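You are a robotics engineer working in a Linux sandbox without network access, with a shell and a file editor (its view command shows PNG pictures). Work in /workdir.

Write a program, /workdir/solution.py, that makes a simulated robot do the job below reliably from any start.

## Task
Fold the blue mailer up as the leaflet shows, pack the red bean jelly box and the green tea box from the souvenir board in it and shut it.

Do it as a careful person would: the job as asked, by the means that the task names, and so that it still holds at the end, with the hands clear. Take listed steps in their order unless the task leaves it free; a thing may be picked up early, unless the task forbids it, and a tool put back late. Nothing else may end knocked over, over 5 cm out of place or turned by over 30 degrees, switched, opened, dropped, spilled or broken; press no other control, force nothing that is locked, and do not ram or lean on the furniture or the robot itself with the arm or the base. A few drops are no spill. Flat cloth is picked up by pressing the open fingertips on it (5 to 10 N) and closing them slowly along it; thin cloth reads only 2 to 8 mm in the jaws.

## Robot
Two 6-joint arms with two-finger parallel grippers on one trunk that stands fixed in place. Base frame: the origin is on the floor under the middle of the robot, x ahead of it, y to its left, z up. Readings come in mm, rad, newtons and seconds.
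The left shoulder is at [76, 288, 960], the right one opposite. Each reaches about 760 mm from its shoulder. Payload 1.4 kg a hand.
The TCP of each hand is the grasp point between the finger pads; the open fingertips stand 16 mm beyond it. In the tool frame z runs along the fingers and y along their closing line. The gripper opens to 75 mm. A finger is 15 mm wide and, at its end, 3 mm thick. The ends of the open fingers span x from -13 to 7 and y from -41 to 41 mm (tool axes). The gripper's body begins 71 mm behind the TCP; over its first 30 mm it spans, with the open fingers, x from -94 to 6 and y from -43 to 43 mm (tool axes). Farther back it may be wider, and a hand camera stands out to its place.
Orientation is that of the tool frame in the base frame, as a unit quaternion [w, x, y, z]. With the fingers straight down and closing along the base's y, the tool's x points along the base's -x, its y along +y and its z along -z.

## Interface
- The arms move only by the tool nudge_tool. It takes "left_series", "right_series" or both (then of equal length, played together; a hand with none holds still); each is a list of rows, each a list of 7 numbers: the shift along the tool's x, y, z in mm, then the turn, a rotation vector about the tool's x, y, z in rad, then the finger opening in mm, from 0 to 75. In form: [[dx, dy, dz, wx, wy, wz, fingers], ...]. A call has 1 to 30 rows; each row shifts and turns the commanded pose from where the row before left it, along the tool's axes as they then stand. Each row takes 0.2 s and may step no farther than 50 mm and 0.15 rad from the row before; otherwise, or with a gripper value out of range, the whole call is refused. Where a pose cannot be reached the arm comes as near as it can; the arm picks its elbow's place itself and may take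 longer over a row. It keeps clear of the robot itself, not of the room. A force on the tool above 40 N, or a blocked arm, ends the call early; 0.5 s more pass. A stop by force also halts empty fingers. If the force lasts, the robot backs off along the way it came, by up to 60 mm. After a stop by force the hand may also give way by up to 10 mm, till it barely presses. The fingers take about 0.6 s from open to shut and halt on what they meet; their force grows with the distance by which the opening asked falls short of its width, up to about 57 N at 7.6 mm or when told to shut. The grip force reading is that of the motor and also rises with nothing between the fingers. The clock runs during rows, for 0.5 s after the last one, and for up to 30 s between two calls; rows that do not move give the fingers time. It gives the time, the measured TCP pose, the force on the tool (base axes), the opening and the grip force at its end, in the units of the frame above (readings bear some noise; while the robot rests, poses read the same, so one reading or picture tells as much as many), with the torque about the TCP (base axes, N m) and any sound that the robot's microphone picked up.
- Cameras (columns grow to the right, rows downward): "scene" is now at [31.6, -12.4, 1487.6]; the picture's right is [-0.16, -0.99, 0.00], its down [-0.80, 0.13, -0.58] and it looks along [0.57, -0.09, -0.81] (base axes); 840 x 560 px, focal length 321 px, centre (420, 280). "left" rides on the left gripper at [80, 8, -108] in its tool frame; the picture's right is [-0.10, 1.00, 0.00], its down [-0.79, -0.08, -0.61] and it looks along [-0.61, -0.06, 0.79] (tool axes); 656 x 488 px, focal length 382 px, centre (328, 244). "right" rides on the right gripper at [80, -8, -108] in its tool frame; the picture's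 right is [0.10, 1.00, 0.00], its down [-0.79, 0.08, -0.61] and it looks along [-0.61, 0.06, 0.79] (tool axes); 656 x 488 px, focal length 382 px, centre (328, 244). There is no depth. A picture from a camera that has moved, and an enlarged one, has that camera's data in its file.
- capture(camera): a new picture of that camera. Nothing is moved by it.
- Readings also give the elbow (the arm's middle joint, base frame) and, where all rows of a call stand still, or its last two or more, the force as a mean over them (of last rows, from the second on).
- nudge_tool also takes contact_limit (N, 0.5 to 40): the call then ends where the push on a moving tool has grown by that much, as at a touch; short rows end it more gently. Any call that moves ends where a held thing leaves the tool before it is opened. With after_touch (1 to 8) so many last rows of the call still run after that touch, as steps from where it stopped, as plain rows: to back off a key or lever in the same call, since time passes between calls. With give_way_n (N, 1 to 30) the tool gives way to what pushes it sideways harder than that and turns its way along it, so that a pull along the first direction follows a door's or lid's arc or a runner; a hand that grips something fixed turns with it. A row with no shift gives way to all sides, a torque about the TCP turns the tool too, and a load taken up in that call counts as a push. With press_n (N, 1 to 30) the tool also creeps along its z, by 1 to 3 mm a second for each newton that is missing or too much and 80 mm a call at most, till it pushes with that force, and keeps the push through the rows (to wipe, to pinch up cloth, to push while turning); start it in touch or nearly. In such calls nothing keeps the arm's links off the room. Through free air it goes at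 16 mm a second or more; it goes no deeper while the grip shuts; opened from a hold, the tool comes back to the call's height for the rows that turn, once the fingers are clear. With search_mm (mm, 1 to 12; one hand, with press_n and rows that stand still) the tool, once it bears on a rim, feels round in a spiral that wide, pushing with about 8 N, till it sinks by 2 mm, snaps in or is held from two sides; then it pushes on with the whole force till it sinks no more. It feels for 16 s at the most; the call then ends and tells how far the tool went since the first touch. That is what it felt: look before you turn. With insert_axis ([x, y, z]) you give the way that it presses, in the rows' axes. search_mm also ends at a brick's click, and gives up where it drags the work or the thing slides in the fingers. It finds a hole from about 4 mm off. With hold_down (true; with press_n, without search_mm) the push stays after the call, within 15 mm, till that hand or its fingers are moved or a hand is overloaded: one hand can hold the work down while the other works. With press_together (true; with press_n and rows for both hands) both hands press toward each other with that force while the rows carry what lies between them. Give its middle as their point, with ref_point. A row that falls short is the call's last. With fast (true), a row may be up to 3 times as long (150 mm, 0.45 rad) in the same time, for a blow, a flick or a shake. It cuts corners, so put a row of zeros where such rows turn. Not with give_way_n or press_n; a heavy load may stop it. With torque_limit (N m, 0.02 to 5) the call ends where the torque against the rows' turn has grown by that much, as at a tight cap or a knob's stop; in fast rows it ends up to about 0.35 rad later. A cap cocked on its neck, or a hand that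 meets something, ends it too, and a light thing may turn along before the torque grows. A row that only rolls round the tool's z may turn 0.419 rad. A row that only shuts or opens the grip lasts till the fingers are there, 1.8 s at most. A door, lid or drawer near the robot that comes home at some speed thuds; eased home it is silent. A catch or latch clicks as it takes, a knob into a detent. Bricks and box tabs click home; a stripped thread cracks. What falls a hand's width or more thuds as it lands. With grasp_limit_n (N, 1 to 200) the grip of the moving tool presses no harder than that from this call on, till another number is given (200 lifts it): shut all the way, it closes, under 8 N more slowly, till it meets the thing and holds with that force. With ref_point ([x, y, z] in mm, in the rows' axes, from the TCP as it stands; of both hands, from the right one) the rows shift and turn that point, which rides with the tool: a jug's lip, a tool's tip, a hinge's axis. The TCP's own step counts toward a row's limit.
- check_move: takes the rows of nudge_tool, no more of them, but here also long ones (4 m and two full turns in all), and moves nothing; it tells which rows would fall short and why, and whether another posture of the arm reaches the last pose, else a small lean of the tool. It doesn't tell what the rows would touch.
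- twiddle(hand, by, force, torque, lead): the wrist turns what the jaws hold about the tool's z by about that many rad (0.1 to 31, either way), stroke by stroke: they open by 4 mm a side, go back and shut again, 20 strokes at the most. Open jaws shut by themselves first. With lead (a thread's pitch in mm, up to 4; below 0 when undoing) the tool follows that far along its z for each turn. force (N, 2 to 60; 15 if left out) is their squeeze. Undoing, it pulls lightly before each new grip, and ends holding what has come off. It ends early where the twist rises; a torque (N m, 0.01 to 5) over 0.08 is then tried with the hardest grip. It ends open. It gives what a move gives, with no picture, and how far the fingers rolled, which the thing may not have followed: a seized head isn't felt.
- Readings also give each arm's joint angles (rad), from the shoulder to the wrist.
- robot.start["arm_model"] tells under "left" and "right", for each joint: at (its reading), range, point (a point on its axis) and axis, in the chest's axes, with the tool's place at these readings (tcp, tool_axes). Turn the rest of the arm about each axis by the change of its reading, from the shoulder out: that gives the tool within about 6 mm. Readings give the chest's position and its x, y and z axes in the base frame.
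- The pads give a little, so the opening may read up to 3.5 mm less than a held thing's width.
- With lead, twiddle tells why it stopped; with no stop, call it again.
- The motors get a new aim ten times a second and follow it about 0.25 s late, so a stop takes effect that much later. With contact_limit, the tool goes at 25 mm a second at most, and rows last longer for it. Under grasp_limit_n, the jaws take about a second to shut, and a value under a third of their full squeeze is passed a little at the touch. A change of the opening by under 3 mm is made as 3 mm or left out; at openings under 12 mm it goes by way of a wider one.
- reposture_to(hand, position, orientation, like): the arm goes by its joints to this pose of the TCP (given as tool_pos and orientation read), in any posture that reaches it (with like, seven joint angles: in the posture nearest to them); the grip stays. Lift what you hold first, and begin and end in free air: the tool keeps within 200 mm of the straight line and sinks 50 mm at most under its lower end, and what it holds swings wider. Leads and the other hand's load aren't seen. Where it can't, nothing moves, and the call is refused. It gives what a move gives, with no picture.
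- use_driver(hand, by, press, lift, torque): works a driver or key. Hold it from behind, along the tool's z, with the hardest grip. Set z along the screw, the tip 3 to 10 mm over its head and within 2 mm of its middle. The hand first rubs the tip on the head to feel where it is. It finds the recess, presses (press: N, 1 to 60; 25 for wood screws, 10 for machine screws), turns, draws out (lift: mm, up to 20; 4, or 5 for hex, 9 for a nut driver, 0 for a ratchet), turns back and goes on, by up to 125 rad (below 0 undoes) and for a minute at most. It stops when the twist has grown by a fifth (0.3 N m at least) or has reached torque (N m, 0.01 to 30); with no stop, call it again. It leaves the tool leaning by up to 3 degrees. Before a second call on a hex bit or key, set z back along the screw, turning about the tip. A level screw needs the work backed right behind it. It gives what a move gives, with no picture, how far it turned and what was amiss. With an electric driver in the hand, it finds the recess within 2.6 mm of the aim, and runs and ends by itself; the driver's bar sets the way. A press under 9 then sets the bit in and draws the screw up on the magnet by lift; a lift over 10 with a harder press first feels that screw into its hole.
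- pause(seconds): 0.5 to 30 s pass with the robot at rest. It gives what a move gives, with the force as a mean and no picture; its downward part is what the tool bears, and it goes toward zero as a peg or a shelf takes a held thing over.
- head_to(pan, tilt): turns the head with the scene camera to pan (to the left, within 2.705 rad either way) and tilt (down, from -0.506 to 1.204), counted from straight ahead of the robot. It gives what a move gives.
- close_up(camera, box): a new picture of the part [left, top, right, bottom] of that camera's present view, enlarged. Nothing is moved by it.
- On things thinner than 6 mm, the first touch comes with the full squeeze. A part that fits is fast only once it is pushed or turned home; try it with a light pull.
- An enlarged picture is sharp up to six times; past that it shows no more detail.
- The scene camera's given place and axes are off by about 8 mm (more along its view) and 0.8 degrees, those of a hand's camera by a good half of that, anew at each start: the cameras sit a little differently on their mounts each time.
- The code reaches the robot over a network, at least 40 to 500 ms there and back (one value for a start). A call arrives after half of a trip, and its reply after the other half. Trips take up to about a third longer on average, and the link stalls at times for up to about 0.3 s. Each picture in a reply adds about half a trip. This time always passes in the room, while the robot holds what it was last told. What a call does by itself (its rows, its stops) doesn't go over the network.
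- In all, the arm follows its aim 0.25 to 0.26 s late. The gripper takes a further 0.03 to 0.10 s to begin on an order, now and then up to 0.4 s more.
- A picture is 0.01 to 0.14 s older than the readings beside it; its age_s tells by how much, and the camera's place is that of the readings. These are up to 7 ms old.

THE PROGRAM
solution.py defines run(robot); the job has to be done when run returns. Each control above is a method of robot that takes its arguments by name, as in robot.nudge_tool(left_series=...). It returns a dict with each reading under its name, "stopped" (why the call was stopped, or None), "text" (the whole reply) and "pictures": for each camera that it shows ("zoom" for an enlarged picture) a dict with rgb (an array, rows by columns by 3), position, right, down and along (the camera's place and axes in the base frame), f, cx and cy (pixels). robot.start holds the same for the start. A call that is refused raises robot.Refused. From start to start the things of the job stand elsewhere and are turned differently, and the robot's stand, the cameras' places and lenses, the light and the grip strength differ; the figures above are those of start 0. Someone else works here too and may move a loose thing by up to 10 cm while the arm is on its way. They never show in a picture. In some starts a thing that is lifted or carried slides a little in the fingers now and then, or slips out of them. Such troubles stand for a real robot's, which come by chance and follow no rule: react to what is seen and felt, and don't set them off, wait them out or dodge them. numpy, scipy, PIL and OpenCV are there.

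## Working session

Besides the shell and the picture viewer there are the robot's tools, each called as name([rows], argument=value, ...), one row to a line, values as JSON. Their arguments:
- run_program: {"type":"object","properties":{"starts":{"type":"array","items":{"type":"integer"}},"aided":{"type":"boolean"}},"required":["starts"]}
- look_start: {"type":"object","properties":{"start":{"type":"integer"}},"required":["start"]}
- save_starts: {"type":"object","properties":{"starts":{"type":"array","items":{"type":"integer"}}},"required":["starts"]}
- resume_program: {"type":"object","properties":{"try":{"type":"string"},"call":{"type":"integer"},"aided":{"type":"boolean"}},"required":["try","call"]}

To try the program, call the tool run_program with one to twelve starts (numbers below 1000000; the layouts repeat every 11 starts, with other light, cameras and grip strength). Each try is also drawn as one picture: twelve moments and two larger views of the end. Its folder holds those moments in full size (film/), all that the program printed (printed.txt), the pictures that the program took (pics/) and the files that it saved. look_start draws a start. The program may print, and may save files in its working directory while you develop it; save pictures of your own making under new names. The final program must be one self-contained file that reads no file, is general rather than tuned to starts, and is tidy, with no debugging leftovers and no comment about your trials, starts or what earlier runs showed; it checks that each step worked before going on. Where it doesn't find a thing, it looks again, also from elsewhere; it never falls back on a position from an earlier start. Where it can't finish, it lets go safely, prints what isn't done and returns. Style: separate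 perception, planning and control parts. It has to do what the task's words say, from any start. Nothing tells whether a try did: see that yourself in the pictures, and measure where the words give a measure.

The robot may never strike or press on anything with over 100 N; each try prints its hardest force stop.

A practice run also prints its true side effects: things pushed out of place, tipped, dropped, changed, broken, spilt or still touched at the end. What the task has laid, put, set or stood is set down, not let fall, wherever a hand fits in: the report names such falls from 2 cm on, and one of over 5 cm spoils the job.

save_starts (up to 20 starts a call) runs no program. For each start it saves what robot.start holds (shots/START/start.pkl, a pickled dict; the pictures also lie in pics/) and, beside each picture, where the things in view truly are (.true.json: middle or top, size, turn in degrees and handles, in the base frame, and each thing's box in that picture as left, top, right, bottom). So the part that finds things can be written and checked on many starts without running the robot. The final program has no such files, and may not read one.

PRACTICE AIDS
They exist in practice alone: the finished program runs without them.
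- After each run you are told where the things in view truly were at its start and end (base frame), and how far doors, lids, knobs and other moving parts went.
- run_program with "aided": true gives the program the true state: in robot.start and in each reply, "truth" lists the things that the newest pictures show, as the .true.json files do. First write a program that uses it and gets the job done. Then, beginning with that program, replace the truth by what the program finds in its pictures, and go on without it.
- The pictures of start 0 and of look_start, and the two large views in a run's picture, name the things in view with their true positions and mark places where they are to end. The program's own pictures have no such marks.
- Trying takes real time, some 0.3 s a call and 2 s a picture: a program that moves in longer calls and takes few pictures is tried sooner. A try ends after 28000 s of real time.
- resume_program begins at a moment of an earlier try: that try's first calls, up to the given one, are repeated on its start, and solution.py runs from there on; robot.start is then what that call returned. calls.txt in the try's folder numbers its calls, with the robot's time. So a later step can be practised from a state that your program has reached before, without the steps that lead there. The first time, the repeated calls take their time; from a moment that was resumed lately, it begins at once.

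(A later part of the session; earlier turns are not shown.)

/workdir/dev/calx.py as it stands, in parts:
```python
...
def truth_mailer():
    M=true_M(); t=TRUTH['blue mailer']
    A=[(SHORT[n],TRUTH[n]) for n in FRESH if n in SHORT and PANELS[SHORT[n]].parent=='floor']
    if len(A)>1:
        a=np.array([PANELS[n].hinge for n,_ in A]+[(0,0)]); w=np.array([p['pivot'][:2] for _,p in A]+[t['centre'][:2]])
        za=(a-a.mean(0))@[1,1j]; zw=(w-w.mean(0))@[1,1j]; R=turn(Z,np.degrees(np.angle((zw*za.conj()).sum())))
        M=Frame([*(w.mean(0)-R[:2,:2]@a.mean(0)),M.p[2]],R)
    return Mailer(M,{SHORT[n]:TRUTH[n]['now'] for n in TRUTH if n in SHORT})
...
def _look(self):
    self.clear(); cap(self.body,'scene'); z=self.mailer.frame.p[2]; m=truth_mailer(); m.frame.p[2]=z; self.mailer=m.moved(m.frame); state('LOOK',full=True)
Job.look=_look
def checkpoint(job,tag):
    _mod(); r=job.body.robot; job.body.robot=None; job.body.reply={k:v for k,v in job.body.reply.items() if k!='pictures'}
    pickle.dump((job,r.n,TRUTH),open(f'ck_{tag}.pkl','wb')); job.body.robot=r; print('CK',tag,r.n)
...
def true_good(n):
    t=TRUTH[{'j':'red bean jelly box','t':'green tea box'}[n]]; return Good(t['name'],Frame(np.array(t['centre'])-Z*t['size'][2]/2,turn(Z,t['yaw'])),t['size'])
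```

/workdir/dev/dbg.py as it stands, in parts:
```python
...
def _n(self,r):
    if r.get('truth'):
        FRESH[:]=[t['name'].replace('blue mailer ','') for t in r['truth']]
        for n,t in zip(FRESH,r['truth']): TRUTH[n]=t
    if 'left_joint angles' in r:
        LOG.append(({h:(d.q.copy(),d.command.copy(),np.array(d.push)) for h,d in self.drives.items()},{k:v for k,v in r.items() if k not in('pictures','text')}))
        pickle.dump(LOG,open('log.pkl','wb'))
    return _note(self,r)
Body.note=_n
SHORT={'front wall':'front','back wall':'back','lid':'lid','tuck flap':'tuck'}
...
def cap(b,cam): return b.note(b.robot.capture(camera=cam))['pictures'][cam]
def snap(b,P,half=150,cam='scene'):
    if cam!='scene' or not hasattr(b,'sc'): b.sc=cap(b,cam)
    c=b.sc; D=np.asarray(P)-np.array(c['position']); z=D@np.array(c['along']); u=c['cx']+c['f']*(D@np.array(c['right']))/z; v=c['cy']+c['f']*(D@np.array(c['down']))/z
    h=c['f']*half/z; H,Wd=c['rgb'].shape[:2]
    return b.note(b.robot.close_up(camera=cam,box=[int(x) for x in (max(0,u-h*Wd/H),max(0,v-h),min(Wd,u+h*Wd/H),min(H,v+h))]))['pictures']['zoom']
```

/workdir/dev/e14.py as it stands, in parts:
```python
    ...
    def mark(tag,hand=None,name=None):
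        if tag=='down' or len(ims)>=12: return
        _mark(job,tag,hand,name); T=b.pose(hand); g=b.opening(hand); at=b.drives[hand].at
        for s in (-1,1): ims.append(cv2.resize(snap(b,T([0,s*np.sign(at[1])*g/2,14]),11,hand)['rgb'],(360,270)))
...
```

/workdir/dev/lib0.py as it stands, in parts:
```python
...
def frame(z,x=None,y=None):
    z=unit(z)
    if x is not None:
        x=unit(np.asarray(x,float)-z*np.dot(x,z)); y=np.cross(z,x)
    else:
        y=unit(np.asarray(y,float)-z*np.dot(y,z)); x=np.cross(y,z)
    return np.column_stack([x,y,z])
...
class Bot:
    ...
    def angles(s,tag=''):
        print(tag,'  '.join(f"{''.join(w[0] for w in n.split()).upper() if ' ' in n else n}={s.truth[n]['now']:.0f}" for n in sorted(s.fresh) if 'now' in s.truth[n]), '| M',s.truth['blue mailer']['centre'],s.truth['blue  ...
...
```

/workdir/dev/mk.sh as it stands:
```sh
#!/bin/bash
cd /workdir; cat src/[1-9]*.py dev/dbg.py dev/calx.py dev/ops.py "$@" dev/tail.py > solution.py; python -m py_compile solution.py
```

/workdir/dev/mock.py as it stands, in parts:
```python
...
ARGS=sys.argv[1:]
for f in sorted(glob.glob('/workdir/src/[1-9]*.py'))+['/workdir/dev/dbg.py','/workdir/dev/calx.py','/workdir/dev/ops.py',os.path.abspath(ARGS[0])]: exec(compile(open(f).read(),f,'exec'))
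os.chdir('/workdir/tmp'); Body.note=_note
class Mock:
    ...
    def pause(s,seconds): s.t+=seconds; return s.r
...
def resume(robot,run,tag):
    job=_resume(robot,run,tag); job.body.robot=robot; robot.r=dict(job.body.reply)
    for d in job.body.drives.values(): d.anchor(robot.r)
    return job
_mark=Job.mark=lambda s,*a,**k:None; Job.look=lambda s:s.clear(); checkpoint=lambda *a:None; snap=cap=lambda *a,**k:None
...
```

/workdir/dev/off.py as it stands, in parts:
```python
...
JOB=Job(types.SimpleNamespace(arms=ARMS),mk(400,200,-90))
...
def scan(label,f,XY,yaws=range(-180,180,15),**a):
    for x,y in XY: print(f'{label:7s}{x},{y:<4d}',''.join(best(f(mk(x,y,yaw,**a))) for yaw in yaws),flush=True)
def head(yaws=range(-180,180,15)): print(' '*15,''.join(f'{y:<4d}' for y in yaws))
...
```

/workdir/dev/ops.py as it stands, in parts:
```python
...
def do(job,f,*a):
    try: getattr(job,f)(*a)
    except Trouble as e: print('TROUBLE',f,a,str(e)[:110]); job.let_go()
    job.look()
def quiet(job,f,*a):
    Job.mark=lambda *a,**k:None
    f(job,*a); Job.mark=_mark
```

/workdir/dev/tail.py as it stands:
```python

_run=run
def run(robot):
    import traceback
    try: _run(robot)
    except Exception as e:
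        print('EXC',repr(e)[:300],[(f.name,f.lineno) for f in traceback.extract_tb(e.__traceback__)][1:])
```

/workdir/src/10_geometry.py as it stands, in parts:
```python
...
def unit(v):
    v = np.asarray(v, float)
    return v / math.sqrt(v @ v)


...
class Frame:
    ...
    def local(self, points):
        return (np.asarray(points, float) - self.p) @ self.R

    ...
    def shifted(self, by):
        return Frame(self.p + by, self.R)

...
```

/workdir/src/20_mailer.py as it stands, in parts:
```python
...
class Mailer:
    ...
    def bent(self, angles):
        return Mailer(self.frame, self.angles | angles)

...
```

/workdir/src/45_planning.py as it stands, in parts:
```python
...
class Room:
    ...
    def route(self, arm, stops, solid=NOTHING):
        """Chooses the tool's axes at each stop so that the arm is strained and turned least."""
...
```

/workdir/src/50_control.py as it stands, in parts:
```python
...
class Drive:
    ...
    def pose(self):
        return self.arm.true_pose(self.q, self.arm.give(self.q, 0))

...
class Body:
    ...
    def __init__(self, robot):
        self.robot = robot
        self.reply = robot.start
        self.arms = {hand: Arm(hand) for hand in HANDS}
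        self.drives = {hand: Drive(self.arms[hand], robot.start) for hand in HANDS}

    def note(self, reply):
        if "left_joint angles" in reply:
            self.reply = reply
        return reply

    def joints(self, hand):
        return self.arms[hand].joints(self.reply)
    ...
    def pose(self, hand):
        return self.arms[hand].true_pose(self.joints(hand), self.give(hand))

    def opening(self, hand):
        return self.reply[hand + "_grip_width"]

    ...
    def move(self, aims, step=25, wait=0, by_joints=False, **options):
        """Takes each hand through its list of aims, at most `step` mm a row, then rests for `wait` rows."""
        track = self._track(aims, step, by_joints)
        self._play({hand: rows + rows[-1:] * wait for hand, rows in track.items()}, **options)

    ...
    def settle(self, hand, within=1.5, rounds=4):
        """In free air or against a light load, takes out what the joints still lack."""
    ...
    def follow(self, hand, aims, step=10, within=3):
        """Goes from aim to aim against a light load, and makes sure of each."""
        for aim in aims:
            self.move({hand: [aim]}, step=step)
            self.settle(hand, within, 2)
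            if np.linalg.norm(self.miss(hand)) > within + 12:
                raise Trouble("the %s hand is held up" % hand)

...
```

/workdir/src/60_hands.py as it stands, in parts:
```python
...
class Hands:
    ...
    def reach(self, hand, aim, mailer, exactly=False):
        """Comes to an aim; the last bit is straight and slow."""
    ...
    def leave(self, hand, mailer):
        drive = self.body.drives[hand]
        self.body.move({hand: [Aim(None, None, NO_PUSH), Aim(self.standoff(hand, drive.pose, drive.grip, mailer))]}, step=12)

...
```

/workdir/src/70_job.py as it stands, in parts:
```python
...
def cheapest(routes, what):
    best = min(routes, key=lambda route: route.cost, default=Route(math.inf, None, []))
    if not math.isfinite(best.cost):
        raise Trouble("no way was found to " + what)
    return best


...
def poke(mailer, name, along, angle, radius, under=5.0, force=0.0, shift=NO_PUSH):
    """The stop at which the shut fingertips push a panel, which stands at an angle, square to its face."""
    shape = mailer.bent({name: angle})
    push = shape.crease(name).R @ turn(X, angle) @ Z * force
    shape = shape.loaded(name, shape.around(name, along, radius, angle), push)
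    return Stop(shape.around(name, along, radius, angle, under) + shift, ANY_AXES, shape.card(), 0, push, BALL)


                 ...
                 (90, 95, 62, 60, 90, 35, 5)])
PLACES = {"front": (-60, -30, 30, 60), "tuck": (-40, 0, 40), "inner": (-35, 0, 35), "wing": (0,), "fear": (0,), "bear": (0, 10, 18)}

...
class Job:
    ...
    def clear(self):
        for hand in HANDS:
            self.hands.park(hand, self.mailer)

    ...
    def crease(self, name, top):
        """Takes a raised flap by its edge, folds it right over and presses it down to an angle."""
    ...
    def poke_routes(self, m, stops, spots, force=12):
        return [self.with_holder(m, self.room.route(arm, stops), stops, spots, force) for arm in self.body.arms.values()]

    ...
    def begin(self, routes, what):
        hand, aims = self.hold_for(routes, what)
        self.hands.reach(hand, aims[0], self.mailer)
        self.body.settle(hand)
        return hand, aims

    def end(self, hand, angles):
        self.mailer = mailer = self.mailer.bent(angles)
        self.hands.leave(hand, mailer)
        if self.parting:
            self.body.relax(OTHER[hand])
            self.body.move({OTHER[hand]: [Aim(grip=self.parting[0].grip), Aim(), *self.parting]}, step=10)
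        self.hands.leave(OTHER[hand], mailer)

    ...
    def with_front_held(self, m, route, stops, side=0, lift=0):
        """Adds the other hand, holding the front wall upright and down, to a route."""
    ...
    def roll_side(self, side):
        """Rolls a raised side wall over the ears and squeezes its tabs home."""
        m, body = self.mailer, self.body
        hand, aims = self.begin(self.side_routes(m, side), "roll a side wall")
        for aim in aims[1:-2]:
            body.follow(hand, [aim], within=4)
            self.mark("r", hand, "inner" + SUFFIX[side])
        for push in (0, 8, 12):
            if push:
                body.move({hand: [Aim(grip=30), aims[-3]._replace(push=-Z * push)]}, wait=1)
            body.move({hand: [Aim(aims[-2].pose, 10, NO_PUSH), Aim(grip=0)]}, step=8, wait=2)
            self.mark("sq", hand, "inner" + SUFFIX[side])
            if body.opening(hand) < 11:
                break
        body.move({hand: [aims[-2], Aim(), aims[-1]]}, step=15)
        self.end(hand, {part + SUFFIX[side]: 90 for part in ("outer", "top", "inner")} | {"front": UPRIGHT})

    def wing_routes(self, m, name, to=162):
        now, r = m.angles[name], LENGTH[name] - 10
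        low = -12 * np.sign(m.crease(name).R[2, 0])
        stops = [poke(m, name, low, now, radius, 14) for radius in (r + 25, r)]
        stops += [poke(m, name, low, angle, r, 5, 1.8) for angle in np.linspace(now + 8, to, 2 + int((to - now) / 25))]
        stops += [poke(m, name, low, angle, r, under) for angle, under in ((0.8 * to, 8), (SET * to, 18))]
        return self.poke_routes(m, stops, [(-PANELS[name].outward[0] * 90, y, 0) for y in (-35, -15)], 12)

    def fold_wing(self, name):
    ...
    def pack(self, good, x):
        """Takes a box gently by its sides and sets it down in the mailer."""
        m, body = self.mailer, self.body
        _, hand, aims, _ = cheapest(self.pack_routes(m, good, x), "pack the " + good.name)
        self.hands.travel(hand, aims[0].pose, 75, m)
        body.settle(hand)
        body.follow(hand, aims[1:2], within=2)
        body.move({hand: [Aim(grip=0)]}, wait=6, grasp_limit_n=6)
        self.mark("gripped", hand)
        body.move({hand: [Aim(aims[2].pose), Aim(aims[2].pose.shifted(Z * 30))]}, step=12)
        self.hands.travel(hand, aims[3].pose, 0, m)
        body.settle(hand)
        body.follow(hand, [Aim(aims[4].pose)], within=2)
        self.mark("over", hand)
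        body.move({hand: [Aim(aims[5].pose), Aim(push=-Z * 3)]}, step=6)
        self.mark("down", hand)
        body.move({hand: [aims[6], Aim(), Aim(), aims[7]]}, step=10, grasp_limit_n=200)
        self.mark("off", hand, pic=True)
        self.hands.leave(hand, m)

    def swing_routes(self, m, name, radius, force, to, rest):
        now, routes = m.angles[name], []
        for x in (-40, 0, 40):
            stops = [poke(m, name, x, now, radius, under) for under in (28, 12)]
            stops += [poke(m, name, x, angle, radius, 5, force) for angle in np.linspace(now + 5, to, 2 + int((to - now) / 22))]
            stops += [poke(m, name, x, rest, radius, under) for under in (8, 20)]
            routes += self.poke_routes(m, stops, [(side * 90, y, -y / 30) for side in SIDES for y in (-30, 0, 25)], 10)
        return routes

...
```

run_program(starts=[0,1,10], aided=true)

```text
start 0: the program ran to its end; ended at 47 s after 7 calls; force stops 0; side effects: none; picture: runs/073_start0/film.png
truly, at the start (base frame, mm): blue mailer middle [442.0, 122.0, 744.0], turned -74.0 degrees; red bean jelly box middle [491.0, -261.0, 760.0], turned -116.0 degrees; blue mailer inside top [446.0, 123.0, 746.0], turned -74.0 degrees; green tea box middle [579.0, -303.0, 759.0], turned -116.0 degrees; blue mailer front wall middle [357.0, 97.0, 744.0], turned to 0.0 degrees (shut 90.0, open 0.0); blue mailer right front ear middle [390.0, -13.0, 744.0], turned to -0.0 degrees (shut 90.0, open 0.0); blue mailer left front ear middle [326.0, 208.0, 744.0], turned to -0.0 degrees (shut 90.0, open 0.0); blue mailer right outer wall middle [477.0, 1.0, 744.0], turned to -0.0 degrees (shut 90.0, open 0.0); blue mailer left outer wall middle [407.0, 243.0, 744.0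], turned to -0.0 degrees (shut 90.0, open 0.0); blue mailer right wall top middle [487.0, -33.0, 744.0], turned to 0.0 degrees (shut 90.0, open 0.0); blue mailer left wall top middle [397.0, 277.0, 744.0], turned to 0.0 degrees (shut 90.0, open 0.0); blue mailer back wall middle [528.0, 147.0, 744.0], turned to -0.0 degrees (shut 90.0, open 0.0); blue mailer right inner wall middle [497.0, -67.0, 744.0], turned to 0.0 degrees (shut 90.0, open 0.0); blue mailer left inner wall middle [387.0, 311.0, 744.0], turned to 0.0 degrees (shut 90.0, open 0.0); blue mailer right back ear middle [558.0, 36.0, 744.0], turned to 0.0 degrees (shut 90.0, open 0.0); blue mailer left back ear middle [494.0, 257.0, 744.0], turned to 0.0 degrees (shut 90.0, open 0.0)
truly, at the end (base frame, mm): blue mailer middle [442.0, 122.0, 744.0], turned -74.0 degrees; red bean jelly box middle [491.0, -261.0, 760.0], turned -116.0 degrees; blue mailer inside top [446.0, 123.0, 746.0], turned -74.0 degrees; green tea box middle [579.0, -303.0, 759.0], turned -116.0 degrees; blue mailer front wall middle [357.0, 97.0, 744.0], turned to 0.0 degrees (shut 90.0, open 0.0); blue mailer right front ear middle [390.0, -13.0, 744.0], turned to -0.0 degrees (shut 90.0, open 0.0); blue mailer left front ear middle [326.0, 208.0, 744.0], turned to -0.0 degrees (shut 90.0, open 0.0); blue mailer right outer wall middle [477.0, 1.0, 744.0], turned to -0.0 degrees (shut 90.0, open 0.0); blue mailer left outer wall middle [407.0, 243.0, 744.0], turned to -0.0 degrees (shut 90.0, open 0.0); blue mailer right wall top middle [487.0, -33.0, 744.0], turned to 0.0 degrees (shut 90.0, open 0.0); blue mailer left wall top middle [397.0, 277.0, 744.0], turned to 0.0 degrees (shut 90.0, open 0.0); blue mailer back wall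 middle [528.0, 147.0, 744.0], turned to -0.0 degrees (shut 90.0, open 0.0); blue mailer right inner wall middle [497.0, -67.0, 744.0], turned to 0.0 degrees (shut 90.0, open 0.0); blue mailer left inner wall middle [387.0, 311.0, 744.0], turned to 0.0 degrees (shut 90.0, open 0.0); blue mailer right back ear middle [558.0, 36.0, 744.0], turned to 0.0 degrees (shut 90.0, open 0.0); blue mailer left back ear middle [494.0, 257.0, 744.0], turned to 0.0 degrees (shut 90.0, open 0.0)
truly, parts that move: blue mailer front wall turns from 90 (shut) to 0 (open) degrees: 0 at the start, 0 to 0 on the way, 0 at the end; blue mailer right front ear turns from 90 (shut) to 0 (open) degrees: -0 at the start, -0 to -0 on the way, -0 at the end; blue mailer left front ear turns from 90 (shut) to 0 (open) degrees: -0 at the start, -0 to -0 on the way, -0 at the end; blue mailer right outer wall turns from 90 (shut) to 0 (open) degrees: -0 at the start, -0 to -0 on the way, -0 at the end; blue mailer left outer wall turns from 90 (shut) to 0 (open) degrees: -0 at the start, -0 to -0 on the way, -0 at the end; blue mailer right wall top turns from 90 (shut) to 0 (open) degrees: 0 at the start, 0 to 0 on the way, 0 at the end; blue mailer left wall top turns from 90 (shut) to 0 (open) degrees: 0 at the start, 0 to 0 on the way, 0 at the end; blue mailer back wall turns from 90 (shut) to 0 (open) degrees: -0 at the start, -0 to -0 on the way, -0 at the end
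T0 5133.0
pause8 5.35 8.7 [] | n1 0.97 9.8 [] | n20 3.39 14.7 [] | cap 1.22 None ['scene'] | capl 0.77 None ['left'] | zoom 0.92 None ['zoom'] | pause30 20.28 47.0 [] | T1 5165.9

start 1: the program ran to its end; ended at 46 s after 7 calls; force stops 0; side effects: none; picture: runs/073_start1/film.png
truly, at the start (base frame, mm): blue mailer middle [415.0, 178.0, 748.0], turned -67.0 degrees; red bean jelly box middle [588.0, -74.0, 762.0], turned -170.0 degrees; blue mailer inside top [418.0, 179.0, 749.0], turned -67.0 degrees; green tea box middle [604.0, -161.0, 762.0], turned -170.0 degrees; blue mailer left front ear middle [289.0, 249.0, 748.0], turned to -0.0 degrees (shut 90.0, open 0.0); blue mailer left outer wall middle [365.0, 294.0, 748.0], turned to -0.0 degrees (shut 90.0, open 0.0); blue mailer front wall middle [333.0, 143.0, 748.0], turned to 0.0 degrees (shut 90.0, open 0.0); blue mailer left wall top middle [351.0, 326.0, 748.0], turned to 0.0 degrees (shut 90.0, open 0.0); blue mailer left inner wall middle [337.0, 359.0, 748.0], turned to 0.0 degrees (shut 90.0, open 0.0); blue mailer left back ear middle [450.0, 318.0, 748.0], turned to 0.0 degrees (shut 90.0, open 0.0); blue mailer back wall middle [497.0, 213.0, 748.0], turned to -0.0 degrees (shut 90.0, open 0.0); blue mailer right front ear middle [380.0, 38.0, 748.0], turned to -0.0 degrees (shut 90.0, open 0.0); blue mailer right outer wall middle [465.0, 62.0, 748.0], turned to -0.0 degrees (shut 90.0, open 0.0); blue mailer left lid wing middle [535.0, 345.0, 748.0], turned to 0.0 degrees (shut 90.0, open 0.0); blue mailer right back ear middle [541.0, 107.0, 748.0], turned to 0.0 degrees (shut 90.0, open 0.0); blue mailer right wall top middle [479.0, 29.0, 748.0], turned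 to 0.0 degrees (shut 90.0, open 0.0)
truly, at the end (base frame, mm): blue mailer middle [415.0, 178.0, 748.0], turned -67.0 degrees; red bean jelly box middle [588.0, -74.0, 762.0], turned -170.0 degrees; blue mailer inside top [418.0, 179.0, 749.0], turned -67.0 degrees; green tea box middle [604.0, -161.0, 762.0], turned -170.0 degrees; blue mailer left front ear middle [289.0, 249.0, 748.0], turned to -0.0 degrees (shut 90.0, open 0.0); blue mailer left outer wall middle [365.0, 294.0, 748.0], turned to -0.0 degrees (shut 90.0, open 0.0); blue mailer front wall middle [333.0, 143.0, 748.0], turned to 0.0 degrees (shut 90.0, open 0.0); blue mailer left wall top middle [351.0, 326.0, 748.0], turned to 0.0 degrees (shut 90.0, open 0.0); blue mailer left inner wall middle [337.0, 359.0, 748.0], turned to 0.0 degrees (shut 90.0, open 0.0); blue mailer left back ear middle [450.0, 318.0, 748.0], turned to 0.0 degrees (shut 90.0, open 0.0); blue mailer back wall middle [497.0, 213.0, 748.0], turned to -0.0 degrees (shut 90.0, open 0.0); blue mailer right front ear middle [380.0, 38.0, 748.0], turned to -0.0 degrees (shut 90.0, open 0.0); blue mailer right outer wall middle [465.0, 62.0, 748.0], turned to -0.0 degrees (shut 90.0, open 0.0); blue mailer left lid wing middle [535.0, 345.0, 748.0], turned to 0.0 degrees (shut 90.0, open 0.0); blue mailer right back ear middle [541.0, 107.0, 748.0], turned to 0.0 degrees (shut 90.0, open 0.0); blue mailer right wall top middle [479.0, 29.0, 748.0], turned to 0.0 degrees (shut 90.0, open 0.0)
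truly, parts that move: blue mailer left front ear turns from 90 (shut) to 0 (open) degrees: -0 at the start, -0 to -0 on the way, -0 at the end; blue mailer left outer wall turns from 90 (shut) to 0 (open) degrees: -0 at the start, -0 to -0 on the way, -0 at the end; blue mailer front wall turns from 90 (shut) to 0 (open) degrees: 0 at the start, 0 to 0 on the way, 0 at the end; blue mailer left wall top turns from 90 (shut) to 0 (open) degrees: 0 at the start, 0 to 0 on the way, 0 at the end; blue mailer left inner wall turns from 90 (shut) to 0 (open) degrees: 0 at the start, 0 to 0 on the way, 0 at the end; blue mailer left back ear turns from 90 (shut) to 0 (open) degrees: 0 at the start, 0 to 0 on the way, 0 at the end; blue mailer back wall turns from 90 (shut) to 0 (open) degrees: -0 at the start, -0 to -0 on the way, -0 at the end; blue mailer right front ear turns from 90 (shut) to 0 (open) degrees: -0 at the start, -0 to -0 on the way, -0 at the end
T0 5132.9
pause8 5.35 8.6 [] | n1 0.9 9.5 [] | n20 3.33 14.2 [] | cap 0.96 None ['scene'] | capl 0.62 None ['left'] | zoom 0.8 None ['zoom'] | pause30 20.39 45.8 [] | T1 5165.2

start 10: the program ran to its end; ended at 48 s after 7 calls; force stops 0; side effects: none; picture: runs/073_start10/film.png
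truly, at the start (base frame, mm): blue mailer middle [426.0, 267.0, 747.0], turned -61.0 degrees; red bean jelly box middle [577.0, -98.0, 762.0], turned 8.0 degrees; blue mailer inside top [430.0, 269.0, 748.0], turned -61.0 degrees; green tea box middle [564.0, -5.0, 761.0], turned 8.0 degrees; blue mailer front wall middle [349.0, 224.0, 747.0], turned to 0.0 degrees (shut 90.0, open 0.0); blue mailer left front ear middle [294.0, 325.0, 747.0], turned to -0.0 degrees (shut 90.0, open 0.0); blue mailer left outer wall middle [365.0, 377.0, 747.0], turned to -0.0 degrees (shut 90.0, open 0.0); blue mailer right front ear middle [406.0, 124.0, 747.0], turned to -0.0 degrees (shut 90.0, open 0.0); blue mailer left wall top middle [347.0, 409.0, 747.0], turned to 0.0 degrees (shut 90.0, open 0.0); blue mailer left inner wall middle [330.0, 439.0, 747.0], turned to 0.0 degrees (shut 90.0, open 0.0); blue mailer right outer wall middle [488.0, 157.0, 747.0], turned to -0.0 degrees (shut 90.0, open 0.0); blue mailer back wall middle [504.0, 311.0, 747.0], turned to -0.0 degrees (shut 90.0, open 0.0); blue mailer left back ear middle [447.0, 411.0, 747.0], turned to 0.0 degrees (shut 90.0, open 0.0); blue mailer right wall top middle [505.0, 126.0, 747.0], turned to 0.0 degrees (shut 90.0, open 0.0); blue mailer right back ear middle [559.0, 210.0, 747.0], turned to 0.0 degrees (shut 90.0, open 0.0); blue mailer right inner wall middle [523.0, 95.0, 747.0], turned to 0.0 degrees (shut 90.0, open 0.0)
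truly, at the end (base frame, mm): blue mailer middle [426.0, 267.0, 747.0], turned -61.0 degrees; red bean jelly box middle [577.0, -98.0, 762.0], turned 8.0 degrees; blue mailer inside top [430.0, 269.0, 748.0], turned -61.0 degrees; green tea box middle [564.0, -5.0, 761.0], turned 8.0 degrees; blue mailer front wall middle [349.0, 224.0, 747.0], turned to 0.0 degrees (shut 90.0, open 0.0); blue mailer left front ear middle [294.0, 325.0, 747.0], turned to -0.0 degrees (shut 90.0, open 0.0); blue mailer left outer wall middle [365.0, 377.0, 747.0], turned to -0.0 degrees (shut 90.0, open 0.0); blue mailer right front ear middle [406.0, 124.0, 747.0], turned to -0.0 degrees (shut 90.0, open 0.0); blue mailer left wall top middle [347.0, 409.0, 747.0], turned to 0.0 degrees (shut 90.0, open 0.0); blue mailer left inner wall middle [330.0, 439.0, 747.0], turned to 0.0 degrees (shut 90.0, open 0.0); blue mailer right outer wall middle [488.0, 157.0, 747.0], turned to -0.0 degrees (shut 90.0, open 0.0); blue mailer back wall middle [504.0, 311.0, 747.0], turned to -0.0 degrees (shut 90.0, open 0.0); blue mailer left back ear middle [447.0, 411.0, 747.0], turned to 0.0 degrees (shut 90.0, open 0.0); blue mailer right wall top middle [505.0, 126.0, 747.0], turned to 0.0 degrees (shut 90.0, open 0.0); blue mailer right back ear middle [559.0, 210.0, 747.0], turned to 0.0 degrees (shut 90.0, open 0.0); blue mailer right inner wall middle [523.0, 95.0, 747.0], turned to 0.0 degrees (shut 90.0, open 0.0)
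truly, parts that move: blue mailer front wall turns from 90 (shut) to 0 (open) degrees: 0 at the start, 0 to 0 on the way, 0 at the end; blue mailer left front ear turns from 90 (shut) to 0 (open) degrees: -0 at the start, -0 to -0 on the way, -0 at the end; blue mailer left outer wall turns from 90 (shut) to 0 (open) degrees: -0 at the start, -0 to -0 on the way, -0 at the end; blue mailer right front ear turns from 90 (shut) to 0 (open) degrees: -0 at the start, -0 to -0 on the way, -0 at the end; blue mailer left wall top turns from 90 (shut) to 0 (open) degrees: 0 at the start, 0 to 0 on the way, 0 at the end; blue mailer left inner wall turns from 90 (shut) to 0 (open) degrees: 0 at the start, 0 to 0 on the way, 0 at the end; blue mailer right outer wall turns from 90 (shut) to 0 (open) degrees: -0 at the start, -0 to -0 on the way, -0 at the end; blue mailer back wall turns from 90 (shut) to 0 (open) degrees: -0 at the start, -0 to -0 on the way, -0 at the end
T0 5132.7
pause8 5.54 8.7 [] | n1 1.0 9.9 [] | n20 3.49 14.8 [] | cap 1.33 None ['scene'] | capl 0.91 None ['left'] | zoom 1.08 None ['zoom'] | pause30 20.16 47.8 [] | T1 5166.2
```

```bash
cd /workdir
ls runs/072_start10/pics | tail -12; ls runs/*/pics/*zoom.png | wc -l; ls runs/06[0-9]*/pics/*zoom.png runs/07*/pics/*zoom.png; cat dev/mont.py; cat runs/073_start10/pics/*zoom.json; tail -22 runs/072_start10/printed.txt | cut -c1-150
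```

```text
644_left.json
644_left.png
646_left.json
646_left.png
648_left.json
648_left.png
651_left.json
651_left.png
653_left.json
653_left.png
660_scene.json
660_scene.png
44
runs/068_start10/pics/433_zoom.png
runs/069_start10/pics/306_zoom.png
runs/069_start10/pics/385_zoom.png
runs/070_start10/pics/420_zoom.png
runs/070_start10/pics/474_zoom.png
runs/072_start10/pics/538_zoom.png
runs/072_start10/pics/567_zoom.png
runs/073_start0/pics/008_zoom.png
runs/073_start1/pics/008_zoom.png
runs/073_start10/pics/008_zoom.png
import sys, numpy as np, glob
from PIL import Image, ImageDraw
def mont(files,out,cols=2,w=840):
    ims=[]
    for f in files:
        im=Image.open(f).convert('RGB'); im.thumbnail((w,int(w*0.7))) if im.width>w or im.height>w*0.7 else None
        t=Image.new('RGB',(w,int(w*0.68))); t.paste(im,(0,0)); ImageDraw.Draw(t).text((3,3),f.split('/')[-1],fill=(255,255,0)); ims.append(np.array(t))
    while len(ims)%cols: ims.append(ims[0]*0)
    Image.fromarray(np.vstack([np.hstack(ims[i:i+cols]) for i in range(0,len(ims),cols)])).save(out)
if __name__=='__main__':
    mont(sys.argv[3:],'/workdir/tmp/m.png',int(sys.argv[1]),int(sys.argv[2]))
{"position": [18.9, 33.3, 1480.9], "right": [0.4563, -0.8898, 0.0], "down": [-0.7656, -0.3926, -0.5096], "along": [0.4534, 0.2325, -0.8604], "f": 1173.6, "cx": 616.0, "cy": 364.0, "age_s": 0.102}s [[-121.5   31.8  115.7] g0/38] x=369 y=195 yaw=-28
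s [[-112.9   18.2  115.4] g0/38] wingL=4 x=363 y=190 yaw=-23
s [[-98.8  11.5 113.6] g0/38] lid=8 tilt=2 wingL=2 x=360 y=187 yaw=-21
s [[-76.5  13.1 119.3] g0/38] x=357 y=183 yaw=-18
s [[-58.4  16.5 123.4] g0/38] lid=16 tilt=5 tuck=11
s [[-47.4  30.1 118. ] g0/38] lid=12 tilt=2 tuck=16
s [[-28.7  43.6 126.9] g0/38] lid=14 outerR=90 tilt=4 tuck=35 x=370 y=180
LOOK  back=91 fearL=90 front=90 innerL=95 innerR=98 lid=5 outerL=90 topL=84 topR=82 tuck=11 wingL=2 x=367 y=178 yaw=-16
TROUBLE fold_wing ('wingR',) no way was found to fold the flap wingR
LOOK  back=91 fearL=90 front=90 innerL=95 innerR=98 lid=5 outerL=90 topL=84 topR=82 tuck=11 wingL=2 x=367 y=178 yaw=-16
CK w 574
drift [367.4 179.  745.5]  tilt=0
s [[-39.8  44.5 220.7] g0/43] 
s [[-39.2  18.5 213.4] g0/43] lid=11 tuck=14
s [[-39.4   6.2 205.2] g0/43] lid=16 tuck=18
s [[-39.9  -1.2 195.7] g0/43] lid=19 tuck=22
s [[-39.4  -7.2 184.4] g0/43] lid=24 tuck=24
s [[-39.1  -7.6 170. ] g0/43] lid=30 tuck=22
s [[-39.7  -3.7 158.5] g0/43] lid=34 tuck=13 wingR=-3
LOOK  back=91 fearL=90 front=90 innerL=95 innerR=98 lid=18 outerL=90 topL=84 topR=82 tuck=11 x=367 y=178 yaw=-16
CK u 609
EXC AssertionError() [('run', 1634), ('rest', 1641)]
```

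View /workdir/runs/072_start10/film.png

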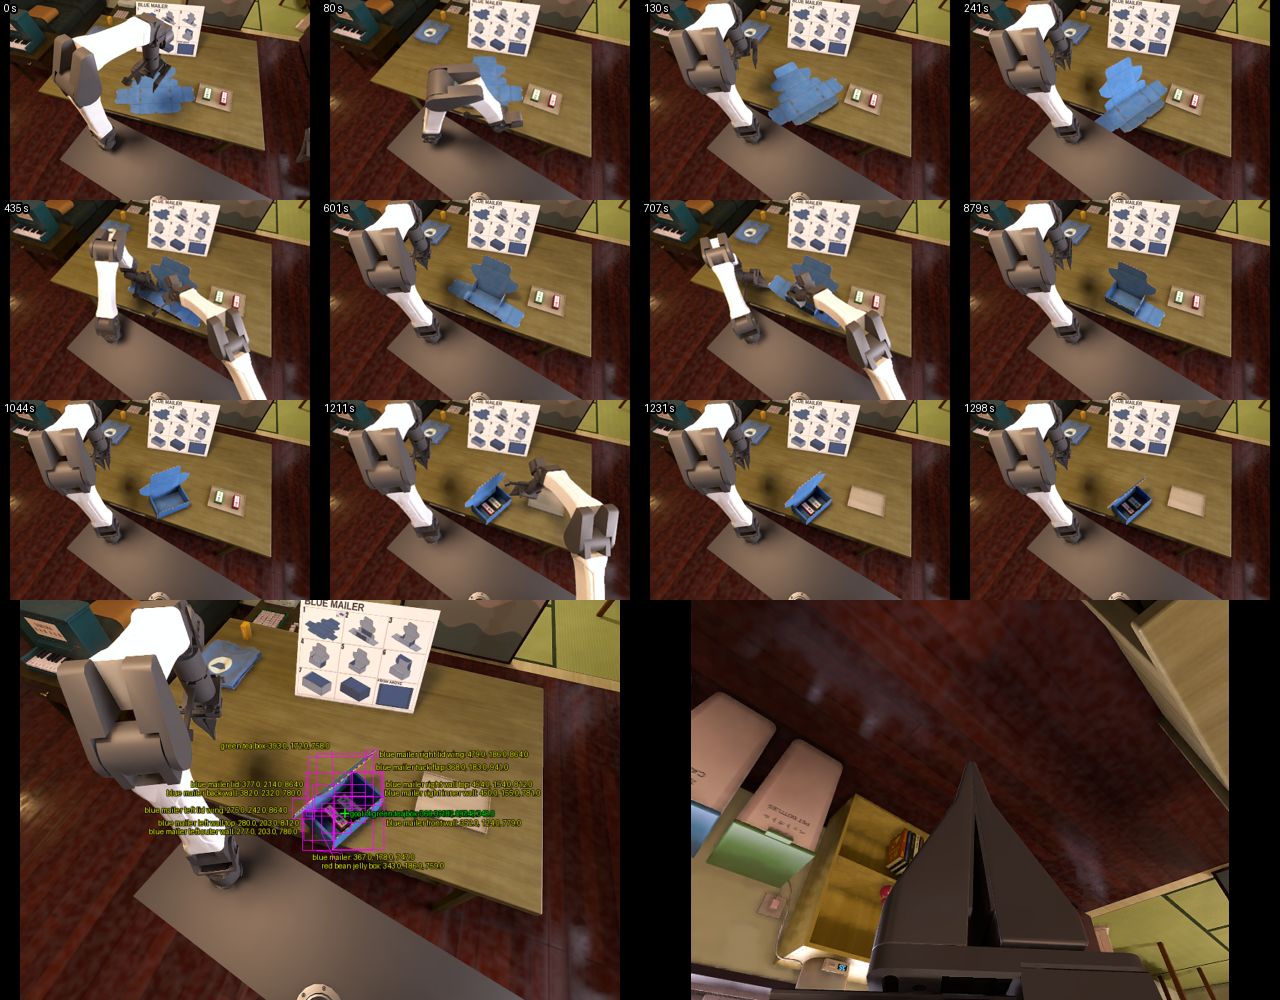

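```bash
cd /workdir && python dev/mont.py 2 700 runs/069_start10/pics/306_zoom.png runs/069_start10/pics/385_zoom.png runs/070_start10/pics/474_zoom.png runs/072_start10/pics/567_zoom.png; python -c "
from PIL import Image
print(Image.open('/workdir/runs/072_start10/pics/567_zoom.png').size)"
```

```text
(840, 560)
```

View /workdir/tmp/m.png

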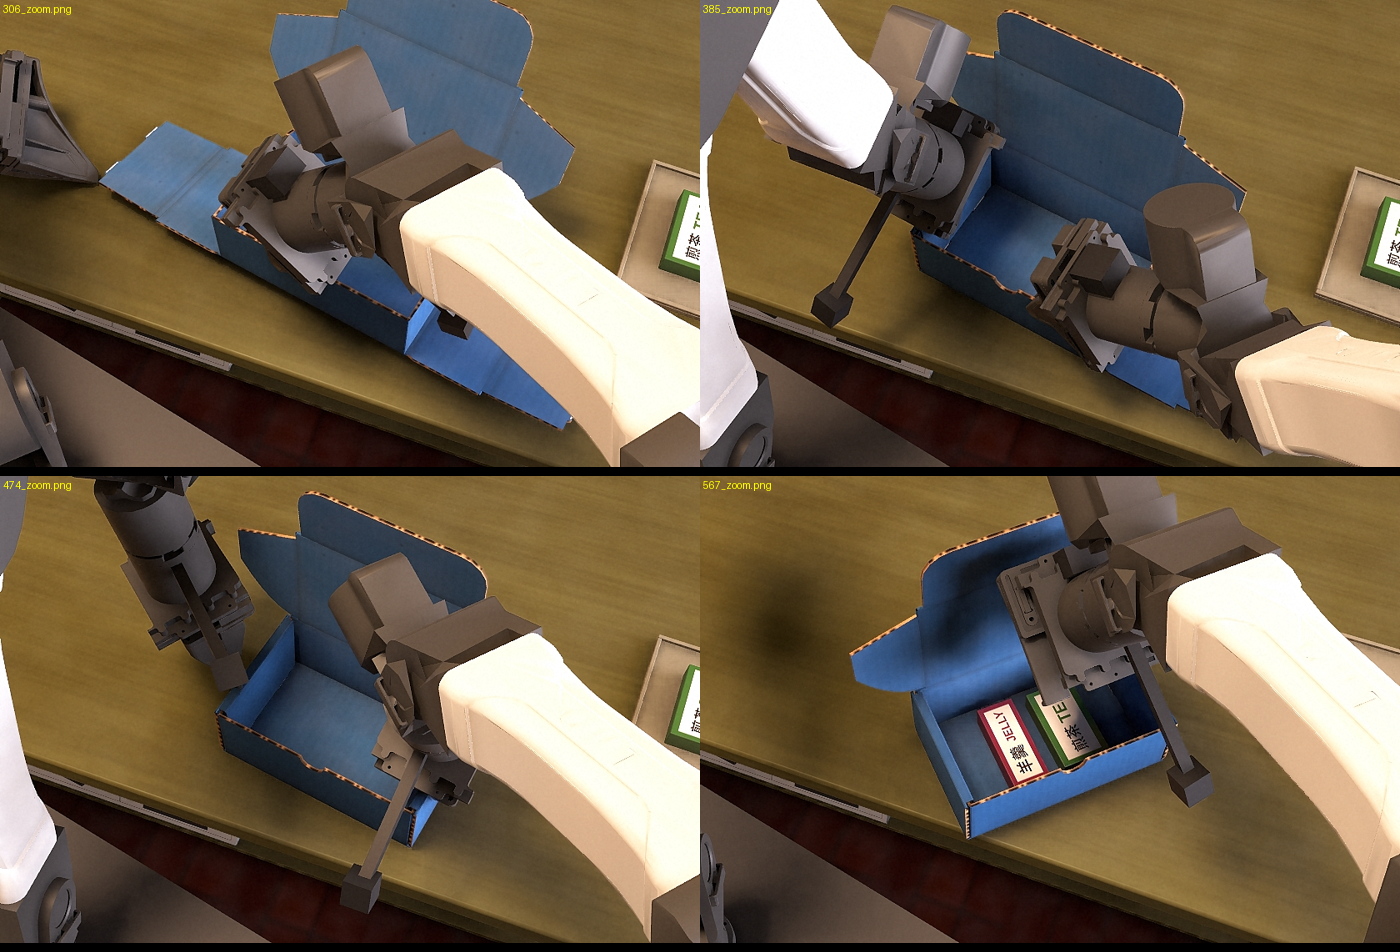

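```bash
cd /workdir && cp src/70_job.py dev/job_ctx9a.py && python - <<'EOF'
s=open('src/70_job.py').read()
s=s.replace('''        low = -12 * np.sign(m.crease(name).R[2, 0])''','''        low = -16 * np.sign(m.crease(name).R[2, 0])''')
s=s.replace('''        return self.poke_routes(m, stops, [(-PANELS[name].outward[0] * 90, y, 0) for y in (-35, -15)], 12)
''','''        return [self.with_front_held(m, self.room.route(arm, stops), stops) for arm in self.body.arms.values()]
''')
a=s.index('    def swing_routes(')
s=s[:a]+'''    def tuck_routes(self, m):
        lid, tuck, routes = m.angles["lid"], m.angles["tuck"], []

        def stop(x, lid, tuck, under=5, force=0):
            shape = m.bent({"lid": lid, "tuck": tuck})
            push = unit(shape.panels["tuck"].R[:, 2] + shape.panels["lid"].R[:, 2] * 0.2) * force
            return poke(shape, "tuck", x, tuck, 38, under)._replace(push=push)

        for side in SIDES:
            x = side * 25
            stops = [stop(x, lid, tuck, under) for under in (28, 12)]
            stops += [stop(x, a, b, 5, force) for a, b, force in TUCK_IN if a + b > lid + tuck + 15 and b > tuck]
            stops += [stop(x, 66, 106, 25)]
            routes += self.poke_routes(m, stops, [(side * 90, y, (40 - y) / 20) for y in (40, 20, 0)], 12)
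        return routes

    def tuck_in(self):
        """A fingertip on the tuck flap draws the lid down, bends the flap over the front wall, and leads it in."""
        body = self.body
        hand, aims = self.begin(self.tuck_routes(self.mailer), "tuck the lid in")
        for aim in aims[1:-1]:
            body.follow(hand, [aim], within=3)
            self.mark("s", hand, "tuck")
        self.mark("in", hand, "tuck", pic=True)
        body.move({hand: aims[-1:]}, step=8)
        self.end(hand, {"lid": 68, "tuck": 104})

    def shut_routes(self, m):
        stops = [poke(m, "lid", 0, m.angles["lid"], 90, under) for under in (25, 10)]
        stops += [poke(m.bent({"tuck": 90}), "lid", 0, 90, 90, under) for under in (5, 30)]
        return [self.room.route(arm, stops) for arm in self.body.arms.values()]

    def shut(self):
        """Presses the lid home."""
        body = self.body
        _, hand, aims, _ = cheapest(self.shut_routes(self.mailer), "shut the lid")
        self.hands.reach(hand, aims[0], self.mailer)
        body.settle(hand)
        body.move({hand: [aims[1], aims[2]._replace(push=-Z * 4), Aim(push=-Z * 12)]}, step=6, wait=3)
        self.mark("home", hand, "lid", pic=True)
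        body.pause(8)
        body.move({hand: [Aim(push=NO_PUSH), aims[3]]}, step=8)
        self.mailer = self.mailer.bent({"lid": 90, "tuck": 90})
        self.hands.leave(hand, self.mailer)
'''
s=s.replace('''PLACES = {''','''# How the lid is tucked in: angles of the lid and of the tuck flap, and the push on the flap.
TUCK_IN = ((20, 15, 1), (45, 18, 1), (70, 18, 1), (86, 28, 2), (86, 46, 3), (84, 62, 4), (74, 75, 4), (62, 90, 4), (50, 101, 4),
           (48, 112, 4), (58, 112, 4), (69, 110, 4))
PLACES = {''')
open('src/70_job.py','w').write(s)
EOF
cat > tmp/s1.py <<'EOF'
import sys
exec(open('/workdir/dev/off.py').read())
B=dict(front=90,back=90,fearL=90,fearR=90,bearL=90,bearR=90,outerL=90,outerR=90,topL=83,topR=83,innerL=97,innerR=97,tuck=4)
yaws=range(-150,31,15); XY=[(380,200),(400,100),(440,240)]
head(yaws); t=time.time()
if sys.argv[1]=='a':
    scan('wingL',lambda m:JOB.wing_routes(m,'wingL'),XY,yaws,**B)
    scan('wingR',lambda m:JOB.wing_routes(m,'wingR'),XY,yaws,**B)
else:
    scan('tuck',JOB.tuck_routes,XY,yaws,**B,wingL=96,wingR=96)
print(time.time()-t)
EOF
export OMP_NUM_THREADS=1; (python tmp/s1.py a > tmp/a.txt 2>&1 &  python tmp/s1.py b > tmp/b.txt 2>&1; wait); cat tmp/a.txt tmp/b.txt
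```

```text
                -150-135-120-105-90 -75 -60 -45 -30 -15 0   15  30  
wingL  380,200   .  l22  .  l8  l3  l3  l3  l3   .   .   .   .   .  
wingL  400,100   .  l17 l3  l3  l3  l3  l2  l9  l2  l3  l3   .   .  
wingL  440,240   .   .  l27 l9  l3  l3  l7   .   .   .   .   .   .  
wingR  380,200  r4  r3  r2  r1  r1  r2  r2   .   .   .   .   .   .  
wingR  400,100  r3  r2  r2  r2  r3  r2  r2   .   .   .   .   .   .  
wingR  440,240  r3  r2  r2  r1  r1  r1  r3   .   .   .   .   .   .  
33.0358247756958
                -150-135-120-105-90 -75 -60 -45 -30 -15 0   15  30  
tuck   380,200  l0  l-0 l-0 l-0 l-0 l-0 l-0 l-0 l1  l3  r12 r15 r2  
tuck   400,100  l-0 l-0 l-0 l-0 l-0 l0  l0  l0  l0  l2  r1  r1  r0  
tuck   440,240  l-0 l-0 l-0 l-0 l-0 l0  l0  l-0 l3   .  l2  l1  l0  
72.45870757102966
```

```bash
cd /workdir && python - <<'EOF'
s=open('src/70_job.py').read()
old=s[s.index("        for push in (0, 8, 12):"):s.index("        self.end(hand, {part + SUFFIX[side]: 90")]
new='''        body.clicked = False
        for push in (3, 8, 12):
            if push > 3:
                body.move({hand: [Aim(grip=30), aims[-3]._replace(push=-Z * push)]}, wait=1)
            body.move({hand: [Aim(aims[-2].pose, 10, -Z * 3), Aim(grip=0)]}, step=8, wait=2)
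            self.mark("sq", hand, "inner" + SUFFIX[side])
            if body.opening(hand) < 11:
                break
        body.move({hand: [aims[-2], Aim(), aims[-1]]}, step=15)
        if not body.clicked:
            body.move({hand: [Aim(grip=0)]})
            body.settle(hand)
            body.move({hand: [Aim(aims[-1].pose.shifted(-Z * 19)), Aim(push=-Z * 15)]}, step=6, wait=3)
            self.mark("top", hand, "inner" + SUFFIX[side])
            body.move({hand: [Aim(push=NO_PUSH), Aim(aims[-1].pose)]}, step=10)
'''
s=s.replace(old,new)
s=s.replace('''        body.move({hand: [Aim(grip=0)]}, wait=6, grasp_limit_n=6)
''','''        body.move({hand: [Aim(grip=good.size[1] + 14)]})
        body.move({hand: [Aim(grip=0)]}, wait=9, grasp_limit_n=6)
''')
open('src/70_job.py','w').write(s)
s=open('src/50_control.py').read()
s=s.replace('''            self.reply = reply
        return reply''','''            self.reply = reply
        if "click" in reply.get("heard", ""):
            self.clicked = True
        return reply''')
s=s.replace('''        self.reply = robot.start
''','''        self.reply = robot.start
        self.clicked = False
''')
open('src/50_control.py','w').write(s)
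s=open('dev/dbg.py').read()
s=s.replace('''        pickle.dump(LOG,open('log.pkl','wb'))\n''','')
s=s.replace("if k not in('pictures','text')","if k not in('pictures','text','truth')")
open('dev/dbg.py','w').write(s)
s=open('dev/tail.py').read()
s+="\n    pickle.dump(LOG,open('log.pkl','wb'))\n"
open('dev/tail.py','w').write(s)
s=open('dev/calx.py').read()
s=s.replace("self.clear(); cap(self.body,'scene'); z=self.mailer.frame.p[2]; m=truth_mailer();","self.clear(); pic=snap(self.body,self.mailer.frame([0,20,70]),215); z=self.mailer.frame.p[2]; m=truth_mailer(); keep(pic,m,self.mailer,self.body.robot.n);")
s+='''
def keep(pic,m,guess,n):
    pickle.dump(dict(pic=pic,true=(m.frame.p.copy(),m.frame.R,m.angles),guess=(guess.frame.p,guess.frame.R,guess.angles),fresh=list(FRESH)),open(f'look_{n:04d}.pkl','wb'))
'''
s=s.replace("job.body.reply={k:v for k,v in job.body.reply.items() if k!='pictures'}","job.body.reply={k:v for k,v in job.body.reply.items() if k!='pictures'}; job.body.__dict__.pop('sc',0)")
open('dev/calx.py','w').write(s)
EOF
cat > dev/e34.py <<'EOF'
def run(robot):
    job=resume(robot,'069','g')
    quiet(job,do,'raise_side',1)
    Job.mark=lambda s,t,*a,**k: _mark(s,t,*a,**k) if t in('sq','top') else None
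    do(job,'roll_side',1); Job.mark=_mark
    assert job.mailer.angles['outerR']>80
    quiet(job,go,385,130,-70)
    for n,x in (('j',-27),('t',27)): quiet(job,do,'pack',true_good(n),x); print(job.mailer.frame.local(true_good(n).frame.p))
    checkpoint(job,'p')
    do(job,'fold_wing','wingL'); quiet(job,do,'fold_wing','wingR'); checkpoint(job,'w')
    assert min(job.mailer.angles['wingL'],job.mailer.angles['wingR'])>84
    do(job,'tuck_in'); checkpoint(job,'u')
    do(job,'shut')
EOF
python dev/mock.py dev/e34.py 10 && dev/mk.sh dev/e34.py
```

```text
start 10 [raise a side wall: r1] [roll a side wall: r2] [move the mailer: l7] [pack the red bean jelly box: r2] [286.2 102.3   5.5]
[pack the green tea box: l9] [194.7 119.6   6. ]
[fold the flap wingL: l2] [fold the flap wingR: r2] [tuck the lid in: l-0] [shut the lid: l0] ok 152 calls 360s cpu 12
```

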